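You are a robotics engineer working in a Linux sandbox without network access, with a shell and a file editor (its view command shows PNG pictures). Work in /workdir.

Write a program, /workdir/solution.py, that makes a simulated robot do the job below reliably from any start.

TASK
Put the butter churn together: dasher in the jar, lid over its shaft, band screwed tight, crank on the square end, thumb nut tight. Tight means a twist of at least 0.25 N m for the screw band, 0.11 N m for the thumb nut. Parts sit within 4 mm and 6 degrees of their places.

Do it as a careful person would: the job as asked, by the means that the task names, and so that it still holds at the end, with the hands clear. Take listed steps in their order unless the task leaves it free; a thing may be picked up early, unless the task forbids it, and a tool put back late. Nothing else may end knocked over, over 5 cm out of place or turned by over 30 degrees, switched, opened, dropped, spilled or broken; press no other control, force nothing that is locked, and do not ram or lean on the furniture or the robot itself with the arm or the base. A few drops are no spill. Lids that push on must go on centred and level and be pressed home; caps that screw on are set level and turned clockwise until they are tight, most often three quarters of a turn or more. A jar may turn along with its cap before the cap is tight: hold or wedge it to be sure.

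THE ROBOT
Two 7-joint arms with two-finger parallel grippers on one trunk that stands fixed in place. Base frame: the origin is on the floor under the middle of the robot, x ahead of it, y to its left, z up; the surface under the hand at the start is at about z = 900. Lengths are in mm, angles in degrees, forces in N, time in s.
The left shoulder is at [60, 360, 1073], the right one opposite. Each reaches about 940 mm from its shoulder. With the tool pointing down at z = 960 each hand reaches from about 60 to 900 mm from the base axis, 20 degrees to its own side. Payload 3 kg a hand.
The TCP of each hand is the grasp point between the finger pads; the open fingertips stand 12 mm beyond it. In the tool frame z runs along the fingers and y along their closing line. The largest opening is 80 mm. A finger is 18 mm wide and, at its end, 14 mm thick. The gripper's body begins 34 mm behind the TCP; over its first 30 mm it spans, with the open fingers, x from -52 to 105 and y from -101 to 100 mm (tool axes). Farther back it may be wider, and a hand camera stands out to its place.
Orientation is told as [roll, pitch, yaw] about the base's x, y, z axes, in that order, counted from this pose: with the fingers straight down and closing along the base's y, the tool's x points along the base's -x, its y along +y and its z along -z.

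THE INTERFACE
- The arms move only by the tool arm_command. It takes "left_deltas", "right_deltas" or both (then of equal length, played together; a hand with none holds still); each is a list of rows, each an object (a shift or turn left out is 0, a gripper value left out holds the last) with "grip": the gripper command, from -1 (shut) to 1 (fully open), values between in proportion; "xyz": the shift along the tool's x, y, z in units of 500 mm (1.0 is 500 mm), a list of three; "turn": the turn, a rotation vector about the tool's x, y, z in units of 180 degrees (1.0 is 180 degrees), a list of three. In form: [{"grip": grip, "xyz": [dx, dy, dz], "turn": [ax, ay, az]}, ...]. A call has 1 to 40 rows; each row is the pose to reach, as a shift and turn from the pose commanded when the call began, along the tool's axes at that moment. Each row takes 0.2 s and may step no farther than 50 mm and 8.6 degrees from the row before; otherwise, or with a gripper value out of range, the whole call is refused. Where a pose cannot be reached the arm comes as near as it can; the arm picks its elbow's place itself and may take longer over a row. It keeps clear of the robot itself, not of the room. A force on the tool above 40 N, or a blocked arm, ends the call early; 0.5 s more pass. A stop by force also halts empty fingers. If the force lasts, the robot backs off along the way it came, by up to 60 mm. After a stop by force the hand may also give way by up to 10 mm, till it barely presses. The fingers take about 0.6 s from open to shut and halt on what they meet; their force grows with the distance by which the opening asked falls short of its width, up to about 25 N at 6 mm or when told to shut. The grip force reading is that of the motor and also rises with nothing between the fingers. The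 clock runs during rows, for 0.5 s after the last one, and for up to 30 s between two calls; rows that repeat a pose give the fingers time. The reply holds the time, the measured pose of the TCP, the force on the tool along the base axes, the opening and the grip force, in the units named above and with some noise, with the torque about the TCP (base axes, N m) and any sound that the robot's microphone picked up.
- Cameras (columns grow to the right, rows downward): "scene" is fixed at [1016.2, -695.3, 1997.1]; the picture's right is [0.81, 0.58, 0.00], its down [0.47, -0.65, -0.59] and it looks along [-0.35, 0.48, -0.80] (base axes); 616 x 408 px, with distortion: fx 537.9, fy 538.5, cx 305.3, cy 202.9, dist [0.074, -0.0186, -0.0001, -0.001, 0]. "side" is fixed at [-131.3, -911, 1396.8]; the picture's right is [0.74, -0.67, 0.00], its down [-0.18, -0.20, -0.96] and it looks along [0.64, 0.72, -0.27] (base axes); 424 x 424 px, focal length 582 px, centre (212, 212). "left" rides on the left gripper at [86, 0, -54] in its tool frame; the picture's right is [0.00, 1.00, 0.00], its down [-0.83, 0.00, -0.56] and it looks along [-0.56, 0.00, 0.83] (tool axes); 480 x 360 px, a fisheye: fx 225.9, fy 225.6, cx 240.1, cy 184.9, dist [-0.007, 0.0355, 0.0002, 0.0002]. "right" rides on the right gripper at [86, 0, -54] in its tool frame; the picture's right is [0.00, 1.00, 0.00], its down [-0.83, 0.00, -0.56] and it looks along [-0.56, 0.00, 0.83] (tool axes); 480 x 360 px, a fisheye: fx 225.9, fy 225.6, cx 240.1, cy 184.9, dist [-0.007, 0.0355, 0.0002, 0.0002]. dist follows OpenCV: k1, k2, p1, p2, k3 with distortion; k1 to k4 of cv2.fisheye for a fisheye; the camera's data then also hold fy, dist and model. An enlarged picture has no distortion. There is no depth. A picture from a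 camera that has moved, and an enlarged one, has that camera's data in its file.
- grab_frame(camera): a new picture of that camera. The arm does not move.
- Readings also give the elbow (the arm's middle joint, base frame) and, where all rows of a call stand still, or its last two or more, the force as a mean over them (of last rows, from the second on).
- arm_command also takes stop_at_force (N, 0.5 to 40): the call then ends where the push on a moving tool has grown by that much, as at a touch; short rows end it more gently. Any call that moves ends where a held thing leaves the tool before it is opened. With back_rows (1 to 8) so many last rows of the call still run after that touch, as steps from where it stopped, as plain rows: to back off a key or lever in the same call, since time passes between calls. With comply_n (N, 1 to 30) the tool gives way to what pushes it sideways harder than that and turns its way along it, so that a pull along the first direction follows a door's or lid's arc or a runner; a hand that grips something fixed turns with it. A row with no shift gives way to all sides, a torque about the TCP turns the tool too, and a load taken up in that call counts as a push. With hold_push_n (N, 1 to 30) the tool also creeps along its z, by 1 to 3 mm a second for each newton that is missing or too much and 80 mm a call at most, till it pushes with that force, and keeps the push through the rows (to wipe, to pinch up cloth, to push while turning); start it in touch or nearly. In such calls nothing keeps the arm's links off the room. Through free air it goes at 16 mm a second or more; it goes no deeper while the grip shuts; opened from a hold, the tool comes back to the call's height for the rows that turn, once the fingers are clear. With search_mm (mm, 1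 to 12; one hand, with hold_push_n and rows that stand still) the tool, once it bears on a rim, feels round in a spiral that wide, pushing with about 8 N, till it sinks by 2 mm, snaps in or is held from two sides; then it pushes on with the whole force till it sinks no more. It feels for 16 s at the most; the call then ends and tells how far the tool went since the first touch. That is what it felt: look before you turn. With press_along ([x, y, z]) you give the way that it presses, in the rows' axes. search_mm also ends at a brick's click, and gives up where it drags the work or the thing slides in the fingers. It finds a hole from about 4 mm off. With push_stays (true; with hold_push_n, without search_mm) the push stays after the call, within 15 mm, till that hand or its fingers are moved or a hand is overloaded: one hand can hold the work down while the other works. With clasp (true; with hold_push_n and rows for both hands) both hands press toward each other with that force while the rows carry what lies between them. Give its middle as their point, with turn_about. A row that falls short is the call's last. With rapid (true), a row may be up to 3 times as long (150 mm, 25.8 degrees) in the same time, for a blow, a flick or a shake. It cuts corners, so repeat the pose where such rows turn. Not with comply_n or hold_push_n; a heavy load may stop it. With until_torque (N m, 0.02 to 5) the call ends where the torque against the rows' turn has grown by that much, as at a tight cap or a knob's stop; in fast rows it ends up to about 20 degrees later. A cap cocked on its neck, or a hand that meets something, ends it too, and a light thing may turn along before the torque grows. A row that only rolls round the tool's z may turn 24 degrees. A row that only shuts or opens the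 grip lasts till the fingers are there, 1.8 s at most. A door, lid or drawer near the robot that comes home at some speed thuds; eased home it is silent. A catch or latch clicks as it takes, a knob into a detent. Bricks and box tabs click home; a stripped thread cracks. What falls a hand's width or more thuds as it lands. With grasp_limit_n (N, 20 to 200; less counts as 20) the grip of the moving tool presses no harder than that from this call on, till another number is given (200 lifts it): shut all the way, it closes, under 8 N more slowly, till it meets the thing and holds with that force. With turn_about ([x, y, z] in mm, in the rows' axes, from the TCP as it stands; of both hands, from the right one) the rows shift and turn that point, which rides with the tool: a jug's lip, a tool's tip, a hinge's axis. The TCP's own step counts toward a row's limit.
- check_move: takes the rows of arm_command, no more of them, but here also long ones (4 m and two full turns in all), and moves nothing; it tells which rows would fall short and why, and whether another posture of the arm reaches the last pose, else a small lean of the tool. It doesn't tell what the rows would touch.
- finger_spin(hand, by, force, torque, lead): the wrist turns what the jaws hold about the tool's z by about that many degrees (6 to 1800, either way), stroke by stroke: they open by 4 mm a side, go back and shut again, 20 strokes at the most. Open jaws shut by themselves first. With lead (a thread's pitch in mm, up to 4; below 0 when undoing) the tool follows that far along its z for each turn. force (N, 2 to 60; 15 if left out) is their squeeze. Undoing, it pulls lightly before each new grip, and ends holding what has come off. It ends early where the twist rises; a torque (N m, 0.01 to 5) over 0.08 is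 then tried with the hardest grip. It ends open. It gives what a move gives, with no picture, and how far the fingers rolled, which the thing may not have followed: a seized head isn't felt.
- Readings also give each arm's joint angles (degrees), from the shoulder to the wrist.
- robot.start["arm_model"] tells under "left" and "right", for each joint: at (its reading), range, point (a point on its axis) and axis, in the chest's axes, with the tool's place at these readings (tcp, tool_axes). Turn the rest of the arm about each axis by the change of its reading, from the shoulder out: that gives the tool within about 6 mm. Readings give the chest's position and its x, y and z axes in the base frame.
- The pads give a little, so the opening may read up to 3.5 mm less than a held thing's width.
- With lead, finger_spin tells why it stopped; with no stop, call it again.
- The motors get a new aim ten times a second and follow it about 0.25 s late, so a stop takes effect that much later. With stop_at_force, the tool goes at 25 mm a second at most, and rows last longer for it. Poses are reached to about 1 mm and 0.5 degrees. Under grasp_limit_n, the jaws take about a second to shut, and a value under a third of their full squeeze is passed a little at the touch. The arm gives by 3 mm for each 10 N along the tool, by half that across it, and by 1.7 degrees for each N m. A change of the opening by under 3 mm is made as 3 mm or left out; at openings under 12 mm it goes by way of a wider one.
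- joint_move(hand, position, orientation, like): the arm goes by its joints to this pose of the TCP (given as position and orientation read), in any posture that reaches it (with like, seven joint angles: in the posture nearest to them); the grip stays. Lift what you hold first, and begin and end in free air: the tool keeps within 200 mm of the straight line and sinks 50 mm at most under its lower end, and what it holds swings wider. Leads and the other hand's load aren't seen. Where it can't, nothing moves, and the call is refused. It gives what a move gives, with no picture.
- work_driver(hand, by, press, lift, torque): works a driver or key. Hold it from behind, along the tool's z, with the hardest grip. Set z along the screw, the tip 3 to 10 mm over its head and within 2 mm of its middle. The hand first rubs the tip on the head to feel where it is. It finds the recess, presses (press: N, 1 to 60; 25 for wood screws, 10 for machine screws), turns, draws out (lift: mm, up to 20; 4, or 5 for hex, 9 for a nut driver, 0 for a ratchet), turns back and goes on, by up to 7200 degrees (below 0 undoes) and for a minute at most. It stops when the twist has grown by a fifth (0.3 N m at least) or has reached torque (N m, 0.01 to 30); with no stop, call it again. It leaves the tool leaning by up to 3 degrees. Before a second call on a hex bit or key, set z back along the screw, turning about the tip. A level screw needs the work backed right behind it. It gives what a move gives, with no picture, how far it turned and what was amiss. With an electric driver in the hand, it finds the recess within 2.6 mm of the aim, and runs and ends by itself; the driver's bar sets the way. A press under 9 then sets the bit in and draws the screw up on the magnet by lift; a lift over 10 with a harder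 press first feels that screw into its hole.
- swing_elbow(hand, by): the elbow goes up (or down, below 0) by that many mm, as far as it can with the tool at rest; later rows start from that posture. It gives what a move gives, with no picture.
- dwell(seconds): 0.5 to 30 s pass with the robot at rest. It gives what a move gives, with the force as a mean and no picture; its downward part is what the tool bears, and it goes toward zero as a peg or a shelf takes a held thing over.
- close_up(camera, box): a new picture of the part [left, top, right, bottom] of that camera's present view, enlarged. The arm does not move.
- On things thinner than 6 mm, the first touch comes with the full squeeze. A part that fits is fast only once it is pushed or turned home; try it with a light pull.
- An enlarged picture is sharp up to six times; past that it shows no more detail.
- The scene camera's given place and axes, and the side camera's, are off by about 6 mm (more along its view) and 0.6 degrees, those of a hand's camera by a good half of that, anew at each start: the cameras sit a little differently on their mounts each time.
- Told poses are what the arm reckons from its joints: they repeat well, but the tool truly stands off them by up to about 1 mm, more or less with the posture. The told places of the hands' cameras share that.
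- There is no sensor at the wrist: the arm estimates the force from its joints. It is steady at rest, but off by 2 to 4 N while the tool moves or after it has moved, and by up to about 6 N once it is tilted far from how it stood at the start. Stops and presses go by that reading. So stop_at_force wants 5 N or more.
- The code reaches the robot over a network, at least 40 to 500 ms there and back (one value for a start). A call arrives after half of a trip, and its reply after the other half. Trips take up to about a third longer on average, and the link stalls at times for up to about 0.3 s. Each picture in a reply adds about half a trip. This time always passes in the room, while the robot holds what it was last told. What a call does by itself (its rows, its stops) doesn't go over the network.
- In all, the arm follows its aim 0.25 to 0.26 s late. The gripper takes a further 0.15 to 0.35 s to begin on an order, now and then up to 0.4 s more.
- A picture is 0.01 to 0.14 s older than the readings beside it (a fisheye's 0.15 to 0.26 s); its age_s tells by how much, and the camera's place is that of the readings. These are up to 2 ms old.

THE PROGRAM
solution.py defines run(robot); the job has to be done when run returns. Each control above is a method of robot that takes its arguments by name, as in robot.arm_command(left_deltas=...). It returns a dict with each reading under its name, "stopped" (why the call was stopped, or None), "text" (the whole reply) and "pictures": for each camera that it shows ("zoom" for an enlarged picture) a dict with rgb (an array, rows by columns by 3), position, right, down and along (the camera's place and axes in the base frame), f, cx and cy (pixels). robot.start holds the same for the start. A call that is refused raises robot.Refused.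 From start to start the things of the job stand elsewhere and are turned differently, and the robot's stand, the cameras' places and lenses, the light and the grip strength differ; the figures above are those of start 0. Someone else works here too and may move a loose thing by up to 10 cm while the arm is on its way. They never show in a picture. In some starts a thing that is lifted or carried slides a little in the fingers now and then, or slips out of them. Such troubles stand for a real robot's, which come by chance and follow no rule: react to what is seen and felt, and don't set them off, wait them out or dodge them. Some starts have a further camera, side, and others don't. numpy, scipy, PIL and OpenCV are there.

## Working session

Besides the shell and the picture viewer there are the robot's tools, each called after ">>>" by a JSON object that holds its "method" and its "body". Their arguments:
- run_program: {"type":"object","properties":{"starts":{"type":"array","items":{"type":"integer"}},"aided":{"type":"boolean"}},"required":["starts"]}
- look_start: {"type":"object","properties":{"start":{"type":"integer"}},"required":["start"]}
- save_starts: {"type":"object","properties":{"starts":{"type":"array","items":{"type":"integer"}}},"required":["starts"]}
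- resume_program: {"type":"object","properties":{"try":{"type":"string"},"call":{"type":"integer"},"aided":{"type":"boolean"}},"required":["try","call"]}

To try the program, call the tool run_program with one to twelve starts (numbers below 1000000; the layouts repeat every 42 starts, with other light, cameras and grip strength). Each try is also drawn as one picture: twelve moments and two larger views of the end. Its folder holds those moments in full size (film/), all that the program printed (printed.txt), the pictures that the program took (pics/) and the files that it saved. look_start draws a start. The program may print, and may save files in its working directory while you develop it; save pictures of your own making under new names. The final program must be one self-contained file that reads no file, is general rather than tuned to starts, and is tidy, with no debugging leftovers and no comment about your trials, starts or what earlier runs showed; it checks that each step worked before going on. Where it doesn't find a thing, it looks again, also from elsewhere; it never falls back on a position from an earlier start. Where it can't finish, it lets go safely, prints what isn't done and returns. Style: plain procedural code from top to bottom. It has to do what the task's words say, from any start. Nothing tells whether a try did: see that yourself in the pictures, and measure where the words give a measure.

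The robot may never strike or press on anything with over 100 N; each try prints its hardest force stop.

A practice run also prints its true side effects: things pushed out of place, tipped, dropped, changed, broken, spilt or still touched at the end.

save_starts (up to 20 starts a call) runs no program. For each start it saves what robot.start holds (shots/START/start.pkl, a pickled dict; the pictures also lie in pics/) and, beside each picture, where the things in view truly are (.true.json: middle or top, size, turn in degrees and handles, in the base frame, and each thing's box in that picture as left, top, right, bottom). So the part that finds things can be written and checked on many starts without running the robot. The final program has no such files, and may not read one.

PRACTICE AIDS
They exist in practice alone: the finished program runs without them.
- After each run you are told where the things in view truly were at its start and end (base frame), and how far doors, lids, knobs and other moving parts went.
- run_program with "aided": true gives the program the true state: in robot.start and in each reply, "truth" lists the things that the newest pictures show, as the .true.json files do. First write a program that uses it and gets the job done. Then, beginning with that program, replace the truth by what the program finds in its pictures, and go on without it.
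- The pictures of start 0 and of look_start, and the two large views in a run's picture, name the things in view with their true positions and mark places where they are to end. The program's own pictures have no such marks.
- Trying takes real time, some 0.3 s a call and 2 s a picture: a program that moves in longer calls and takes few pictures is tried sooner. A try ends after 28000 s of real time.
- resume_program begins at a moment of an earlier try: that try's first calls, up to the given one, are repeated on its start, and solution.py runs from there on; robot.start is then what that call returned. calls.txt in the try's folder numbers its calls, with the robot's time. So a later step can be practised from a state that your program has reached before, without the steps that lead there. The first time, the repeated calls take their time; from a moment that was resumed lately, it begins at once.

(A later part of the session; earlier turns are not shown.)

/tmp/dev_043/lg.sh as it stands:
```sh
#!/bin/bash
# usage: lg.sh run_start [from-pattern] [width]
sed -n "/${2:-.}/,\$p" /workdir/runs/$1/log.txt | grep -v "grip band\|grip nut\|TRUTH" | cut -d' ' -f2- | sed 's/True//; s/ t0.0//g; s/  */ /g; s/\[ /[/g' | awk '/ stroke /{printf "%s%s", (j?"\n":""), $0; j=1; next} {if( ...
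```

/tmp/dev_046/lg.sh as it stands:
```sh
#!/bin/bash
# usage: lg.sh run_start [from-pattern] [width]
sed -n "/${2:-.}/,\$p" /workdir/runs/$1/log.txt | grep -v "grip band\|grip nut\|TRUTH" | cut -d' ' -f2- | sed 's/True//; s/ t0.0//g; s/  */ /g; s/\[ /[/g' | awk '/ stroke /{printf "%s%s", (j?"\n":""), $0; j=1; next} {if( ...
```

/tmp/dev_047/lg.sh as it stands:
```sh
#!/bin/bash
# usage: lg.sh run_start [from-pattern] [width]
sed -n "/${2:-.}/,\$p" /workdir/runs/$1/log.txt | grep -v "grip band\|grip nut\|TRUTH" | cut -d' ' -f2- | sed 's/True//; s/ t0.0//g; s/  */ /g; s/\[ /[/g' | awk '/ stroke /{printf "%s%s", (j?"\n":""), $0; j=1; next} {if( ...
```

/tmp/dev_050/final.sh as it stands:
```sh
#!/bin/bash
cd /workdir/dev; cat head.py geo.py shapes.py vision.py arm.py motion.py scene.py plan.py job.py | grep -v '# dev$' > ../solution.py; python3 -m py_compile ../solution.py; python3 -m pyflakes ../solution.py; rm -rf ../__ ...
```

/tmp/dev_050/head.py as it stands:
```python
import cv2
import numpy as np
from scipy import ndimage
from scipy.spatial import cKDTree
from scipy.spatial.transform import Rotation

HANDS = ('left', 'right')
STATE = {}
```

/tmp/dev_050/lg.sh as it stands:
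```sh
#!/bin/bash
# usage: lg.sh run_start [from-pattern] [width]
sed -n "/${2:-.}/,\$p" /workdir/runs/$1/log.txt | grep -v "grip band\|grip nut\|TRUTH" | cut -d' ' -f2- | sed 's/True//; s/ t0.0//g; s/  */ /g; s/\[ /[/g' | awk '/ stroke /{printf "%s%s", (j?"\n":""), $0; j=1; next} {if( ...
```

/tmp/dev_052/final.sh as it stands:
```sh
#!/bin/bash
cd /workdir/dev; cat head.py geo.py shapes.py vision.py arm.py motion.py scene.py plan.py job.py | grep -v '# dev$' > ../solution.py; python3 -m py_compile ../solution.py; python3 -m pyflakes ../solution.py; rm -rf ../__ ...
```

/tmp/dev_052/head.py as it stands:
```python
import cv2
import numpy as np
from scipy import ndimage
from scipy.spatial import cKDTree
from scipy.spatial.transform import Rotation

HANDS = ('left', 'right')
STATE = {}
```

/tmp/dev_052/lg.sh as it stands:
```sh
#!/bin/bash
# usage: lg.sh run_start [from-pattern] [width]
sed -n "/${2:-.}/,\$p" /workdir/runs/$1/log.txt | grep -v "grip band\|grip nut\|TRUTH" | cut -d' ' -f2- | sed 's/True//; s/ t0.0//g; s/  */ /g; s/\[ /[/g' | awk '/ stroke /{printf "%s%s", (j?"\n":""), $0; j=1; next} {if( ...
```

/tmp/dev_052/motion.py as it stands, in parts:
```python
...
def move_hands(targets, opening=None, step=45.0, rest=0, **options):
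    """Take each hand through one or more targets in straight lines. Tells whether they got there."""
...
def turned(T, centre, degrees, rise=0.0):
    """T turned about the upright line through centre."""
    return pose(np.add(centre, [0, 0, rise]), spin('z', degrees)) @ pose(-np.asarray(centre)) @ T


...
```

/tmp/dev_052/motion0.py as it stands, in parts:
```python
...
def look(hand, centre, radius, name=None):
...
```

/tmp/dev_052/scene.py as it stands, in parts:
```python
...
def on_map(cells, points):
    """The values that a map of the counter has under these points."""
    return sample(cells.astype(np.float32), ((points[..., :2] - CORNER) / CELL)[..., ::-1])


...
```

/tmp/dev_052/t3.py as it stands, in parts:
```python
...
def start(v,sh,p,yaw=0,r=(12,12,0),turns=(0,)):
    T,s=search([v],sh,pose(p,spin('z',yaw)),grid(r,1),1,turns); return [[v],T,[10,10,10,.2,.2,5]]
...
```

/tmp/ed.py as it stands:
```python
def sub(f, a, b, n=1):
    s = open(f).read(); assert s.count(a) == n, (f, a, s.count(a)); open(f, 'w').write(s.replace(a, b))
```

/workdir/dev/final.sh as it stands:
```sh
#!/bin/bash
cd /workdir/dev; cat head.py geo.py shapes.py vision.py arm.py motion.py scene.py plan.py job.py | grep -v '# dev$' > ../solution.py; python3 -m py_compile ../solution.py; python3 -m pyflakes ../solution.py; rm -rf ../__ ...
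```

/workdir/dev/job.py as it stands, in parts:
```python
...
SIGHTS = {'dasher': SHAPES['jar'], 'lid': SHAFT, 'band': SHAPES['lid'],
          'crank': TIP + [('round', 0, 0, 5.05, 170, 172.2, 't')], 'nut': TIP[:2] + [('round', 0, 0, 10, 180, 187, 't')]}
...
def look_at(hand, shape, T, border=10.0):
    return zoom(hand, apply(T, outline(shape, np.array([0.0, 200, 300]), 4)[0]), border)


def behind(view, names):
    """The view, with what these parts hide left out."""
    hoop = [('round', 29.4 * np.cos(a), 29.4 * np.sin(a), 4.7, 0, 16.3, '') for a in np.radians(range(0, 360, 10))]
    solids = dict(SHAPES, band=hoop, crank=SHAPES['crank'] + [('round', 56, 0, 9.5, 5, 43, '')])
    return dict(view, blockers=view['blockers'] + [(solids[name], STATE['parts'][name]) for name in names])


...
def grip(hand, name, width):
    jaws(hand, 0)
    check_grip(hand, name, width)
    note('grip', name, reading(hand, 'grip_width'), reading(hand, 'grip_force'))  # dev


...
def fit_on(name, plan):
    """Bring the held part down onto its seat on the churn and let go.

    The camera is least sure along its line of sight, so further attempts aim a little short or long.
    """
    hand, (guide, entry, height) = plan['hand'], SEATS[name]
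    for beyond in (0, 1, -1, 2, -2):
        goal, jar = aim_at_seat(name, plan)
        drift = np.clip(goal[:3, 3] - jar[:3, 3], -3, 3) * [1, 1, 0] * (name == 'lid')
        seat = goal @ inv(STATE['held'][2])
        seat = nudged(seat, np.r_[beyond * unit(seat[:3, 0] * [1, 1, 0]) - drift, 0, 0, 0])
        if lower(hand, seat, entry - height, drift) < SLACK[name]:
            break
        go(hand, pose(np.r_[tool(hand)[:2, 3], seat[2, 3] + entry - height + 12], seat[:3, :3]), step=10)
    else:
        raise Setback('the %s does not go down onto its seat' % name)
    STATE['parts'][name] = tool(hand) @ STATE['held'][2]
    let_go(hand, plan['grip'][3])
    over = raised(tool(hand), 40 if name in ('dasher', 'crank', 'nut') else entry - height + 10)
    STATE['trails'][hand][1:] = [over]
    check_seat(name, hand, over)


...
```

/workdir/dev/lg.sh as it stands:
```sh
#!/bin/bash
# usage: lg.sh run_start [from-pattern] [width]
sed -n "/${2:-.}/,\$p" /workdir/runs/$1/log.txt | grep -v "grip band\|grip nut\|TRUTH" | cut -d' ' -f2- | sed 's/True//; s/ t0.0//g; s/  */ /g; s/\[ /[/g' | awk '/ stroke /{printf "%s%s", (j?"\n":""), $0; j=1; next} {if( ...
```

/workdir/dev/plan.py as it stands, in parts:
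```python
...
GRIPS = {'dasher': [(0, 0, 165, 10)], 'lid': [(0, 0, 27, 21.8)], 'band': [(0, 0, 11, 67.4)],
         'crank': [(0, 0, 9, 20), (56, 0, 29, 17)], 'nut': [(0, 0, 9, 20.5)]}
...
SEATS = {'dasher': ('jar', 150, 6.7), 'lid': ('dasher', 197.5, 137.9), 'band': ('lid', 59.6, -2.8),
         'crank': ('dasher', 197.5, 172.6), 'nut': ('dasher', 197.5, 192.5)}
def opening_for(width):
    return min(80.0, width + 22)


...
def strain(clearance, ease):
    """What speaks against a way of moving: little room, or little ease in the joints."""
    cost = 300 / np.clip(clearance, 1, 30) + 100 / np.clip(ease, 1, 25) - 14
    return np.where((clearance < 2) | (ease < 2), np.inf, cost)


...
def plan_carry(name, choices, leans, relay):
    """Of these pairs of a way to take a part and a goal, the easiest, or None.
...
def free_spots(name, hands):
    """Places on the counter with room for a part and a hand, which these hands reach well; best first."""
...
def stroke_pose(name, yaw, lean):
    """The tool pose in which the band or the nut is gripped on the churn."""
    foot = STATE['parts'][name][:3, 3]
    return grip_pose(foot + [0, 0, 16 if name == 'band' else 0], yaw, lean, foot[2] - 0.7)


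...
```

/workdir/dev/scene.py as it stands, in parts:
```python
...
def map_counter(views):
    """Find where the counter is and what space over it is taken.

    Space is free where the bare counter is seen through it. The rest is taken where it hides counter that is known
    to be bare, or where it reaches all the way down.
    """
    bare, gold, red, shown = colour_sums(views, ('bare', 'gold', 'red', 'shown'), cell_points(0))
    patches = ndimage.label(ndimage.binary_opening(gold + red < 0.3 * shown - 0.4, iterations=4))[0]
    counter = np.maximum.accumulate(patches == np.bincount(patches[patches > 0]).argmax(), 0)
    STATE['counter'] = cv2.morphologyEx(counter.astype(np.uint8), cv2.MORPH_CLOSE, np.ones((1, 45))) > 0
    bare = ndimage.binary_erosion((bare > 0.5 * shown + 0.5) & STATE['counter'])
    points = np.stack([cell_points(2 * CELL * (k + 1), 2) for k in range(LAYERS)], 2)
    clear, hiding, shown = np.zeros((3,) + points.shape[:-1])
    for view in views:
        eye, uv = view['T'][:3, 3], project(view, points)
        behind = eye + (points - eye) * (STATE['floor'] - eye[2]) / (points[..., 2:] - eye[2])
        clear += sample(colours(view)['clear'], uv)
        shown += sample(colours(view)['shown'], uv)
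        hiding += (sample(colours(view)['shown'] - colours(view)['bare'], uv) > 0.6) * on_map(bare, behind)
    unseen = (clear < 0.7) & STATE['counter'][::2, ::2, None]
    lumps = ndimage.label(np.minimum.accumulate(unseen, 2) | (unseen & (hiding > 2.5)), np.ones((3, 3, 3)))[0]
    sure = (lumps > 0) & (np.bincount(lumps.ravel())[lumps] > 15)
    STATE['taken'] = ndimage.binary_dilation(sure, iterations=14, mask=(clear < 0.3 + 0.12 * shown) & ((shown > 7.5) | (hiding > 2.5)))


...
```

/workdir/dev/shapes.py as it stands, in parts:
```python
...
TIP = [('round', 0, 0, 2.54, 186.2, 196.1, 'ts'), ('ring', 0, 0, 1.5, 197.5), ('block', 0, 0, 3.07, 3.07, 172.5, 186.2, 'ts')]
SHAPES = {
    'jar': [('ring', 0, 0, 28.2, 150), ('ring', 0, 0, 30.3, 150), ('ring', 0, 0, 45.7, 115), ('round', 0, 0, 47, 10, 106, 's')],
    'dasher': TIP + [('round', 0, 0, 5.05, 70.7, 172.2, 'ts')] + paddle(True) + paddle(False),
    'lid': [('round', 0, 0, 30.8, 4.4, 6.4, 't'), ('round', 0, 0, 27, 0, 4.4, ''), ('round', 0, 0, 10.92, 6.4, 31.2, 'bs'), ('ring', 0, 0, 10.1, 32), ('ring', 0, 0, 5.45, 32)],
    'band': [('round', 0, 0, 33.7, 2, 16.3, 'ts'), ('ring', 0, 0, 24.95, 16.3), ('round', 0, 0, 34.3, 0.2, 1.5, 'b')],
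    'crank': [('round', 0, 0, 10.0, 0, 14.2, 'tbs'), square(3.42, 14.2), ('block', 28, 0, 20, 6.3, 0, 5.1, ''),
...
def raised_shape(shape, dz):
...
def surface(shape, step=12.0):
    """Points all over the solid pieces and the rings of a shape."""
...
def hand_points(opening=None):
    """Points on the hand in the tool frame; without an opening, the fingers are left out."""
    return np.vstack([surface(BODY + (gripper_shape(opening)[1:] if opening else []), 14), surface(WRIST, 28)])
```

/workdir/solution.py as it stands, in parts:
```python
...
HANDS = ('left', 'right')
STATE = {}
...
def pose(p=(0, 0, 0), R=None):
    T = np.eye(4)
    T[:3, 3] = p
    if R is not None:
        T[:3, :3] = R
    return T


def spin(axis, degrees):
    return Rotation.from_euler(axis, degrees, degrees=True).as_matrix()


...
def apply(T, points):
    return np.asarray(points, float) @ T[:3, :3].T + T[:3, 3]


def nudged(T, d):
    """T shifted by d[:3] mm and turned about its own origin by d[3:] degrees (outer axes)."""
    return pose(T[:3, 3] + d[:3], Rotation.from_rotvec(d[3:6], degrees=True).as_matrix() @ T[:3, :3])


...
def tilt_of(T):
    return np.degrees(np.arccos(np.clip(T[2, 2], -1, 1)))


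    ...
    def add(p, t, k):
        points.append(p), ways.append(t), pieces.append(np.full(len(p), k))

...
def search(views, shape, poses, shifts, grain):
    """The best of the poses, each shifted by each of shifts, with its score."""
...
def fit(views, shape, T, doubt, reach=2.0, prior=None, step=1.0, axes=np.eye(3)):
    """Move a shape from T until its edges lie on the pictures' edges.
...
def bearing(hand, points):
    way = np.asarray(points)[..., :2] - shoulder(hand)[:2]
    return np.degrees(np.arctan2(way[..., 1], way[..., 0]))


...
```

```bash
cd /workdir/dev; ./lg.sh 055_start86 | cut -c1-170
```

```text
c251 v80 PLAN nut right 216 [907. -128. 917. 190. -42.] [759. 14. 1117. 197. -42.] [3. 42.]
c255 v81 see nut (907.2 -127.2 901.0 y-0.0) 0.74 {0.2 -0.2 1.0 y-124 t0}
c257 v82 see nut (907.2 -127.2 901.1 y-0.0) 0.70 {0.2 -0.2 1.1 y-124 t0}
c259 v83 see nut (907.1 -127.1 901.5 y-0.0) 0.75 {0.1 -0.1 1.5 y-124 t0}
c264 v84 held nut [0. -0. -0. 0. -0.1 0. ] [0.4 -0. 1.1 0. -6.4 -0. ] 0.74 0.64 {0.5 0.3 0.8 y-124 t0} {0.8 0.4 1.8 y-124 t0}
c267 v86 see churn (760.2 14.3 900.2 y-5.0) 0.69 {0.2 0.3 0.2 y-165 t0}
c267 v86 see dasher (760.8 15.2 907.8 y-92.7) 0.71 {0.8 2.2 0.6 y-84 t1}
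c269 v87 held nut [0. 0. 0. 0. -0.2 0. ] [0.6 0. 1.2 -0. -8.2 0. ] 0.71 0.68 {-0.1 -0.2 1.0 y-124 t0} {0.3 -0.1 2.1 y-124 t0}
c270 v88 see dasher (760.8 15.1 907.5 y-92.7) 0.72 {0.8 2.1 0.3 y-84 t1}
c271 v88 lower 0.10 [-2.2 -1.7 1. ] 18.70
c276 v90 seated nut (760.4 14.4 1099.6 y7.1 t0.1) 0.71 over -0.4 {-0.6 -0.6 0.6 y-123 t0}
c278 v90 CHECKPOINT run_errand_nut
c278 v90 PLAN turn nut left 26 30.00 130 -90 75 38
c281 v91 follow nut (760.0 14.6 1100.0 y7.1) 0.96
c283 v92 follow nut (758.8 13.9 1100.1 y7.1) 0.86
c287 v94 follow nut (759.8 14.4 1100.0 y7.1) 0.71
c287 v94 pointer (758.0 14.0 1081.8 y-9.8 t4.7) 0.82 {-2.6 -0.9 2.5 y0 t7}
c290 v94 stroke 130 [1.65 2.8 -0.6 -130.14] [0.4 3.8 0.5] -0.16 rel 24 crank -13 18.70 [-0.4 -0.8 1.4] o-0.08 d-0.08 | (758.9 14.4 1099.7 y7.1) 0.66
c295 v96 pointer (758.3 14.5 1081.8 y-13.4 t6.7) 0.81 {-1.0 -0.9 1.5 y-0 t7}
c298 v96 stroke 130 [2.08 2.4 0.17 -130.21] [1.6 0.9 1.6] -0.35 rel 257 crank -19 18.70 [-0.9 -0.2 0.5] o-0.28 d-0.07 | (759.3 13.8 1099.5 y7.1) 0.70
c303 v98 pointer (758.7 14.1 1082.0 y-18.5 t6.7) 0.80 {-1.3 -0.9 1.8 y-0 t7}
c306 v98 stroke 130 [0.84 2.5 0.59 -130.08] [1.6 2.6 1.1] -0.24 rel 126 crank -25 18.70 [-0.9 -1.1 0.9] o-0.01 d-0.23 | (760.0 14.1 1098.9 y7.1) 0.71
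c311 v100 pointer (758.8 14.1 1082.3 y-25.0 t6.7) 0.85 {-1.3 -1.0 2.0 y0 t7}
c314 v100 stroke 130 [1.21 2.5 -0.32 -130.06] [-2.2 0. 0.8] -0.15 rel 356 crank -30 18.70 [-1. -0.9 2.2] o-0.15 d0.00 | (758.8 14.2 1098.9 y7.1) 0.71
c319 v102 pointer (758.0 14.5 1082.3 y-30.3 t6.9) 0.83 {-1.4 -0.1 1.9 y-0 t7}
c322 v102 stroke 130 [2.12 2.77 -0.59 -129.8 ] [-1. 0.6 1. ] -0.04 rel 227 crank -33 18.70 [-1.2 0.1 1.3] o-0.06 d0.02 | (759.0 13.9 1098.6 y7.1) 0.71
c327 v104 pointer (758.2 14.4 1082.3 y-32.5 t6.7) 0.86 {-0.8 -0.1 2.0 y-1 t7}
c330 v104 stroke 130 [2.21 2.4 0.43 -129.96] [1.5 1. 0.2] -0.23 rel 98 crank -41 18.70 [-0.6 -0.9 0.8] o-0.28 d0.05 | (759.6 13.8 1098.3 y7.1) 0.72
c335 v106 pointer (759.1 14.1 1082.3 y-38.8 t6.3) 0.87 {-0.8 -0.0 2.2 y0 t7}
c338 v106 stroke 130 [1.51 1.47 0.5 -129.86] [-0.6 2.1 1.4] -0.13 rel 328 crank -44 18.70 [-0.7 -0.6 1.4] o-0.08 d-0.05 | (759.9 13.9 1098.0 y7.1) 0.71
c343 v108 pointer (759.4 14.5 1082.1 y-43.3 t6.6) 0.85 {-0.9 -0.4 1.9 y-0 t7}
c346 v108 stroke 130 [1.51 2.36 0.31 -129.82] [-0.4 1.2 0.1] -0.21 rel 195 crank -48 18.70 [-1.1 -0.7 -0.2] o-0.17 d-0.04 | (759.9 14.0 1097.7 y7.1) 0.69
c351 v110 pointer (759.5 14.8 1082.0 y-48.5 t6.4) 0.87 {-0.9 -0.0 1.9 y-0 t7}
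c354 v110 stroke 130 [1.76 2.42 0.53 -129.61] [-0.1 1.5 0.2] -0.05 rel 68 crank -53 18.70 [-0.5 -0.5 2.1] o-0.22 d0.17 | (759.0 13.6 1097.5 y7.1) 0.71
c359 v112 pointer (758.9 14.3 1081.8 y-55.1 t6.7) 0.86 {-1.0 0.4 1.6 y-0 t7}
c362 v112 stroke 130 [1.71 2.34 0.4 -129.98] [1.8 0.7 1.5] -0.20 rel 299 crank -61 18.70 [-0.2 -1.6 1.2] o-0.13 d-0.07 | (759.4 13.5 1097.1 y7.1) 0.70
c367 v114 pointer (759.4 14.5 1081.7 y-60.8 t6.7) 0.86 {-0.8 0.0 1.4 y0 t7}
c370 v114 stroke 130 [1.66 2.22 0.09 -130.07] [-0.2 1.6 2.4] -0.25 rel 170 crank -68 18.70 [-0.2 -0.9 -0.2] o-0.22 d-0.03 | (760.2 13.5 1096.9 y7.1) 0.71
c375 v116 pointer (760.2 14.2 1081.8 y-67.6 t6.7) 0.89 {-0.1 0.2 1.5 y0 t7}
c378 v116 stroke 130 [1.68 2.88 0.12 -129.86] [0.9 1.5 0.3] -0.07 rel 43 crank -74 18.70 [-0.9 -1.9 1.3] o-0.03 d-0.04 | (760.1 13.6 1096.6 y7.1) 0.68
c383 v118 pointer (760.4 14.8 1081.4 y-71.9 t6.1) 0.88 {-0.0 0.2 0.5 y0 t6}
c386 v118 stroke 130 [1.65 2.21 0.61 -130.01] [0.8 1. 0.7] -0.41 rel 271 crank -79 18.70 [-0.6 -0.5 0.7] o-0.23 d-0.18 | (760.5 13.7 1096.3 y7.1) 0.70
c391 v120 pointer (760.8 14.6 1081.3 y-78.7 t4.7) 0.88 {-0.0 0.6 1.1 y-1 t5}
c394 v120 stroke 130 [1.83 2.15 0.02 -130.14] [-0.7 1.6 1.5] -0.10 rel 146 crank -87 18.70 [0.9 -1.4 1.4] o-0.12 d0.02 | (760.9 14.0 1095.7 y7.1) 0.67
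c399 v122 pointer (761.1 14.3 1081.2 y-87.1 t3.2) 0.88 {-0.3 0.0 0.7 y-0 t3}
c402 v122 stroke 130 [1.72 1.75 -0.08 -129.94] [-1.5 -0.2 0.5] -0.19 rel 21 crank -100 18.70 [1.1 0.3 1. ] o-0.16 d-0.03 | (759.5 14.1 1095.6 y7.1) 0.64
c407 v124 pointer (760.3 14.6 1080.9 y-101.0 t1.9) 0.87 {-1.0 0.2 1.0 y-1 t2}
c410 v124 stroke 130 [1.92 2.14 -0.17 -129.96] [1.8 0.8 -1.1] -0.16 rel 255 crank -106 18.70 [-1.2 -0.9 1.4] o-0.15 d-0.01 | (759.6 13.7 1095.2 y7.1) 0.67
c415 v126 pointer (760.5 14.2 1080.6 y-106.8 t0.9) 0.87 {-0.4 0.9 0.2 y-1 t1}
c418 v126 stroke 130 [1.68 1.98 -0.12 -129.87] [-0.2 -0.2 1.4] -0.14 rel 144 crank -133 18.70 [-1. -0.5 1.9] o-0.03 d-0.11 | (760.1 13.1 1094.7 y7.1) 0.87
c423 v128 pointer (759.2 13.6 1080.5 y-133.3 t1.1) 0.77 {-1.1 0.6 0.6 y1 t0}
c426 v128 stroke 130 [1.66 2.47 -0.07 -130.16] [1.7 -0.8 1.8] -0.36 rel 140 crank 99 18.70 [-0.7 -1.1 1.3] o-0.30 d-0.06 | (759.7 13.1 1094.8 y7.1) 0.67
c431 v130 pointer (758.5 12.2 1080.7 y97.9 t1.6) 0.82 {-0.5 -1.4 1.3 y-1 t0}
c434 v130 stroke 130 [2.05 1.92 -0.2 -130.2 ] [-0.4 0.4 1.9] -0.07 rel 139 crank -36 18.70 [-0.4 0. 0.5] o-0.08 d0.01 | (760.3 13.3 1094.3 y7.1) 0.87
c439 v132 pointer (760.1 13.3 1080.8 y-36.9 t1.0) 0.87 {-0.2 0.3 1.2 y-1 t0}
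c442 v132 stroke 53 [0.35 1.05 0.49 -53.1 ] [1. 0.4 -0.8] -0.32 rel 138 crank -94 18.70 [-1.1 -0.7 1.7] o-0.31 d-0.01 | (759.8 13.0 1094.5 y7.1) 0.86
c447 v134 pointer (759.9 13.0 1080.7 y-94.9 t0.3) 0.83 {-0.6 -0.1 0.7 y-1 t0}
c455 v134 stroke 45 [1.22 0.55 0.26 -44.97] [0.2 0.5 0.1] -0.13 rel 107 crank -93 18.70 [-0.5 -1.4 2.4] o-0.20 d0.07
c461 v134 stroke 45 [1.32 0.05 0.26 -44.84] [-0.4 1.4 0. ] 0.09 rel 64 crank -94 18.70 [-1.5 -1.4 2.5] o-0.09 d0.18
c467 v134 stroke 45 [1.72 2.05 0.06 -44.59] [1. 0.3 -0.8] -0.03 rel 45 crank -94 19.90 [-3.4 -0.6 4. ] o-0.26 d0.23
c473 v134 stroke 45 [1.22 0.85 0.06 -44.72] [2.6 0.4 -0.2] -0.10 rel 21 crank -94 18.70 [-3.9 -1.8 4. ] o-0.26 d0.16
c479 v134 stroke 11 [0.42 0.25 -0.24 -10.5 ] [3. -0.8 -0.1] -0.03 rel 11 crank -94 18.70 [-3.3 -0.5 3. ] o-0.25 d0.22 | (760.7 13.3 1094.8 y7.1) 0.80
c486 v136 pointer (761.1 13.5 1080.7 y-93.5 t0.3) 0.87 {0.4 0.5 0.8 y-0 t1}
c487 v136 CHECKPOINT tighten_nut_
```

```bash
cd /workdir/dev; cp -r /workdir/dev /tmp/dev_055; cat > /tmp/p3.py <<'E'
exec(open('/tmp/ed.py').read())
sub('head.py', "import cv2\n", '''"""Put the butter churn together: dasher, lid, screw band, crank and thumb nut.

Both hand cameras look the counter over. The parts are found by fitting their outlines to the pictures, and all else
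that stands about is mapped so that the arms keep clear of it. Each part is taken, measured in the fingers, felt down
onto its seat and checked there. The band and the nut are run down and then tightened while the other hand steadies
the work. After a setback the counter is looked over again and the step is taken up anew.

Lengths are in mm, angles in degrees, and poses are 4 x 4 matrices in the base frame.
"""

import cv2
''')
E
python3 /tmp/p3.py; ./final.sh; cat > /tmp/lint.py <<'E'
import ast,builtins,re,sys,symtable
src=open('/workdir/solution.py').read(); tree=ast.parse(src)
top={}
for n in tree.body:
    if isinstance(n,(ast.FunctionDef,ast.ClassDef)): 
        if n.name in top: print('dup',n.name)
        top[n.name]=n
    elif isinstance(n,ast.Assign):
        for t in n.targets:
            for x in ast.walk(t):
                if isinstance(x,ast.Name): top[x.id]=n
    elif isinstance(n,(ast.Import,ast.ImportFrom)):
        for a in n.names: top[a.asname or a.name]=n
used=set(); 
def walk(t):
    for s in t.get_symbols():
        if s.is_global() and s.is_referenced():
            used.add(s.get_name())
            if s.get_name() not in top and not hasattr(builtins,s.get_name()): print('undefined',s.get_name(),t.get_name())
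    for c in t.get_children(): walk(c)
walk(symtable.symtable(src,'s','exec'))
print('unused',[k for k in top if k not in used])
for f in ast.walk(tree):
    if isinstance(f,ast.FunctionDef):
        st={x.id for x in ast.walk(f) if isinstance(x,ast.Name) and isinstance(x.ctx,ast.Store)}|{a.arg for a in f.args.args}
        ld={x.id for x in ast.walk(f) if isinstance(x,ast.Name) and isinstance(x.ctx,ast.Load)}
        if st-ld-{'_'}: print(f.name,'unused',st-ld-{'_'})
        sh=(st&set(top))
        if sh: print(f.name,'shadows',sh)
print('max line',max(map(len,src.split('\n'))), 'over 140:',sum(len(l)>140 for l in src.split('\n')),'over 120:',sum(len(l)>120 for l in src.split('\n')))
print([l for l in src.split('\n') if re.search(r'\b(note|tell|heard|checkpoint|dbg|want|truth|pickle|open\()\b',l)])
print('triple blanks', len(re.findall(r'\n\n\n\n',src)))
E
python3 /tmp/lint.py
```

```text
1653 ../solution.py
unused ['run']
send shadows {'grip'}
map_counter shadows {'behind'}
holds_on shadows {'grip'}
ways_to_take shadows {'grip'}
plan_errand shadows {'grip'}
fit_on unused {'guide'}
max line 176 over 140: 6 over 120: 65
['    """Run a step and tell whether it went through."""']
triple blanks 0
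python3.13: No module named pyflakes
```

```bash
cd /workdir/dev; awk 'length>132 {print FILENAME":"FNR": "$0}' geo.py shapes.py vision.py arm.py motion.py scene.py plan.py job.py | grep -v "# dev$"; grep -n "[^_.'a-z]grip(" job.py plan.py motion.py
```

```text
shapes.py:25:     'lid': [('round', 0, 0, 30.8, 4.4, 6.4, 't'), ('round', 0, 0, 27, 0, 4.4, ''), ('round', 0, 0, 10.92, 6.4, 31.2, 'bs'), ('ring', 0, 0, 10.1, 32), ('ring', 0, 0, 5.45, 32)],
shapes.py:28:               ('line', [(11, 6.3, 5.1), (45, 6.3, 5.1)]), ('line', [(11, -6.3, 5.1), (45, -6.3, 5.1)]), ('round', 56, 0, 8.5, 12, 39, 'ts')],
shapes.py:29:     'nut': [('round', 0, 0, 10.6, 3.9, 13.1, 'tbs'), ('ring', 0, 0, 2.83, 14), ('ring', 0, 0, 2.83, 0), ('round', 0, 0, 7.63, 0, 3.8, 'b')],
motion.py:117:     STATE.update(robot=robot, read=robot.start, arms=robot.start['arm_model'], floor=901.0, held=None, fitted=[], tight=[], failed=[],
scene.py:42:     """For each pixel: whether it shows the room, and how much it is of the bare counter, of brass or wood, red, pale, on an edge."""
scene.py:107:     STATE['taken'] = ndimage.binary_dilation(sure, iterations=14, mask=(clear < 0.3 + 0.12 * shown) & ((shown > 7.5) | (hiding > 2.5)))
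plan.py:14: FALLEN_GRIPS = {'dasher': (0, 0, 140, 10), 'lid': (0, 0, 5.4, 60.5), 'band': (0, 0, 8, 67.4), 'crank': (56, 0, 27, 17), 'nut': (0, 0, 8.5, 20.5)}
plan.py:169:         cost, start, hold, seat, q = (np.array([option[key] for option in options]) for key in ('cost', 'start', 'hold', 'seat', 'q'))
plan.py:183:             plans.append(dict(options[k], cost=cost[k] + strain(clearance, ease[k, -1]), high=high[k], near=near[k], look=look[k], relay=relay))
plan.py:216:         plan = plan_carry(name, [(way, pose(spot, spin('z', bearing(worker, spot) + a))) for way in ways for a in turns], (-52, 32), True)
plan.py:245:     choices = [(way, pose(spot * [1, 1, 0], spin('z', a)) @ goal) for spot in free_spots(name, HANDS)[:4] for way, goal in ways for a in range(0, 360, 45)]
plan.py:328:     return min(helper.query(apply(stroke_pose(name, yaw, lean), hand_points(opening_for(GRIPS[name][0][3]))))[0].min() for yaw in yaws)
job.py:75:     return SHAPES['jar'] + [piece for name in STATE['fitted'] for piece in raised_shape(pieces.get(name, SHAPES[name]), STATE['parts'][name][2, 3] - jar)]
job.py:82:         move_hands({hand: np.array([x, s * y, STATE['floor'] + height, s * yaw, lean, 0]) for hand, s in zip(HANDS, (1, -1))}, 40, rest=2)
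job.py:144:     T, support = fit(views, shape, T, np.array([3, 3, 1, tilt, tilt, 5 * (turns > 0)]), 1.0 if np.ptp(surface(shape)[:, 0]) < 15 else 2.0)
job.py:237:             hold = nudged(turned(hold, STATE['parts'][name][:3, 3], d[5] * (name == 'crank' or tilt_of(P) > 20)), d * [1, 1, 0, 0, 0, 0])
job.py:303:         views.append(behind(look_at(hand, SIGHTS[name], STATE['parts'][guide], 6 if not side else 36 if name == 'lid' else 20), [name]))
job.py:441:     view = look_at(hand, SHAPES[name] + raised_shape(TIP, -131) * (name == 'band'), STATE['parts'][name], 10 if name == 'band' else 60)
job.py:221:def grip(hand, name, width):
job.py:247:    grip(hand, name, plan['grip'][3])
job.py:424:    grip(hand, name, width)
```

```bash
cd /workdir/dev; cat > /tmp/p4.py <<'E'
exec(open('/tmp/ed.py').read())
sub('shapes.py', "('round', 0, 0, 10.92, 6.4, 31.2, 'bs'), ('ring', 0, 0, 10.1, 32)", "('round', 0, 0, 10.92, 6.4, 31.2, 'bs'),\n            ('ring', 0, 0, 10.1, 32)")
sub('shapes.py', "(45, -6.3, 5.1)]), ('round', 56,", "(45, -6.3, 5.1)]),\n              ('round', 56,")
sub('shapes.py', "('ring', 0, 0, 2.83, 0), ('round', 0, 0, 7.63", "('ring', 0, 0, 2.83, 0),\n            ('round', 0, 0, 7.63")
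sub('motion.py', """floor=901.0, held=None, fitted=[], tight=[], failed=[],
                 chest=pose(robot.start['chest position'], np.array(robot.start['chest axes']).T),
                 clutter=np.zeros((0, 3)), aims={}, yaws={}, trails={}, postures={}, parts={}, lenses={}, cameras={}, calibrated={})""",
"""floor=901.0,
                 chest=pose(robot.start['chest position'], np.array(robot.start['chest axes']).T),
                 parts={}, clutter=np.zeros((0, 3)), held=None, fitted=[], tight=[], failed=[],
                 aims={}, yaws={}, trails={}, postures={}, lenses={}, cameras={}, calibrated={})""")
sub('scene.py', '"""For each pixel: whether it shows the room, and how much it is of the bare counter, of brass or wood, red, pale, on an edge."""',
 '"""For each pixel: whether it shows the room, and how far it is bare counter, brass or wood, red, pale, on an edge."""')
sub('scene.py', """    STATE['taken'] = ndimage.binary_dilation(sure, iterations=14, mask=(clear < 0.3 + 0.12 * shown) & ((shown > 7.5) | (hiding > 2.5)))""",
"""    doubtful = (clear < 0.3 + 0.12 * shown) & ((shown > 7.5) | (hiding > 2.5))
    STATE['taken'] = ndimage.binary_dilation(sure, iterations=14, mask=doubtful)""")
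sub('scene.py', "        behind = eye + ", "        beyond = eye + ")
sub('scene.py', "on_map(bare, behind)", "on_map(bare, beyond)")
sub('plan.py', "'band': (0, 0, 8, 67.4), 'crank': (56, 0, 27, 17)", "'band': (0, 0, 8, 67.4),\n                'crank': (56, 0, 27, 17)")
sub('plan.py', """        cost, start, hold, seat, q = (np.array([option[key] for option in options]) for key in ('cost', 'start', 'hold', 'seat', 'q'))""",
"""        cost, start, hold, seat, q = (np.array([way[key] for way in options]) for key in ('cost', 'start', 'hold', 'seat', 'q'))""")
sub('plan.py', """            plans.append(dict(options[k], cost=cost[k] + strain(clearance, ease[k, -1]), high=high[k], near=near[k], look=look[k], relay=relay))""",
"""            total = cost[k] + strain(clearance, ease[k, -1])
            plans.append(dict(options[k], cost=total, high=high[k], near=near[k], look=look[k], relay=relay))""")
sub('plan.py', """        plan = plan_carry(name, [(way, pose(spot, spin('z', bearing(worker, spot) + a))) for way in ways for a in turns], (-52, 32), True)""",
"""        choices = [(way, pose(spot, spin('z', bearing(worker, spot) + a))) for way in ways for a in turns]
        plan = plan_carry(name, choices, (-52, 32), True)""")
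sub('plan.py', """@ goal) for spot in free_spots(name, HANDS)[:4] for way, goal in ways for a in range(0, 360, 45)]""",
"""@ goal)
               for spot in free_spots(name, HANDS)[:4] for way, goal in ways for a in range(0, 360, 45)]""")
sub('plan.py', """    return min(helper.query(apply(stroke_pose(name, yaw, lean), hand_points(opening_for(GRIPS[name][0][3]))))[0].min() for yaw in yaws)""",
"""    points = hand_points(opening_for(GRIPS[name][0][3]))
    return min(helper.query(apply(stroke_pose(name, yaw, lean), points))[0].min() for yaw in yaws)""")
sub('job.py', """    return SHAPES['jar'] + [piece for name in STATE['fitted'] for piece in raised_shape(pieces.get(name, SHAPES[name]), STATE['parts'][name][2, 3] - jar)]""",
"""    return SHAPES['jar'] + [piece for name in STATE['fitted']
                            for piece in raised_shape(pieces.get(name, SHAPES[name]), STATE['parts'][name][2, 3] - jar)]""")
sub('job.py', """        move_hands({hand: np.array([x, s * y, STATE['floor'] + height, s * yaw, lean, 0]) for hand, s in zip(HANDS, (1, -1))}, 40, rest=2)""",
"""        stances = {hand: np.array([x, s * y, STATE['floor'] + height, s * yaw, lean, 0]) for hand, s in zip(HANDS, (1, -1))}
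        move_hands(stances, 40, rest=2)""")
sub('job.py', """    T, support = fit(views, shape, T, np.array([3, 3, 1, tilt, tilt, 5 * (turns > 0)]), 1.0 if np.ptp(surface(shape)[:, 0]) < 15 else 2.0)""",
"""    slender = np.ptp(surface(shape)[:, 0]) < 15
    T, support = fit(views, shape, T, np.array([3, 3, 1, tilt, tilt, 5 * (turns > 0)]), 1.0 if slender else 2.0)""")
sub('job.py', """            hold = nudged(turned(hold, STATE['parts'][name][:3, 3], d[5] * (name == 'crank' or tilt_of(P) > 20)), d * [1, 1, 0, 0, 0, 0])""",
"""            hold = turned(hold, STATE['parts'][name][:3, 3], d[5] * (name == 'crank' or tilt_of(P) > 20))
            hold = nudged(hold, d * [1, 1, 0, 0, 0, 0])""")
sub('job.py', """        views.append(behind(look_at(hand, SIGHTS[name], STATE['parts'][guide], 6 if not side else 36 if name == 'lid' else 20), [name]))""",
"""        border = 6 if not side else 36 if name == 'lid' else 20
        views.append(behind(look_at(hand, SIGHTS[name], STATE['parts'][guide], border), [name]))""")
sub('job.py', """    view = look_at(hand, SHAPES[name] + raised_shape(TIP, -131) * (name == 'band'), STATE['parts'][name], 10 if name == 'band' else 60)""",
"""    framed, border = (SHAPES['band'] + raised_shape(TIP, -131), 10) if name == 'band' else (SHAPES['nut'], 60)
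    view = look_at(hand, framed, STATE['parts'][name], border)""")
sub('job.py', "def grip(hand, name, width):", "def seize(hand, name, width):")
sub('job.py', "    grip(hand, name, plan['grip'][3])", "    seize(hand, name, plan['grip'][3])")
sub('job.py', "    grip(hand, name, width)", "    seize(hand, name, width)")
sub('job.py', "hand, (guide, entry, height) = plan['hand'], SEATS[name]", "hand, (_, entry, height) = plan['hand'], SEATS[name]")
E
python3 /tmp/p4.py; sed -i 's/ python3 -m pyflakes ..\/solution.py;/ python3 \/tmp\/lint.py;/' final.sh; ./final.sh; cp ../solution.py /tmp/final_056.py; diff <(cd /tmp/dev_055; cat job.py plan.py scene.py) <(cat job.py plan.py scene.py) | grep -c '^[<>]'
```

```text
unused ['run']
max line 132 over 140: 0 over 120: 50
['    """Run a step and tell whether it went through."""']
triple blanks 0
1669 ../solution.py
52
```

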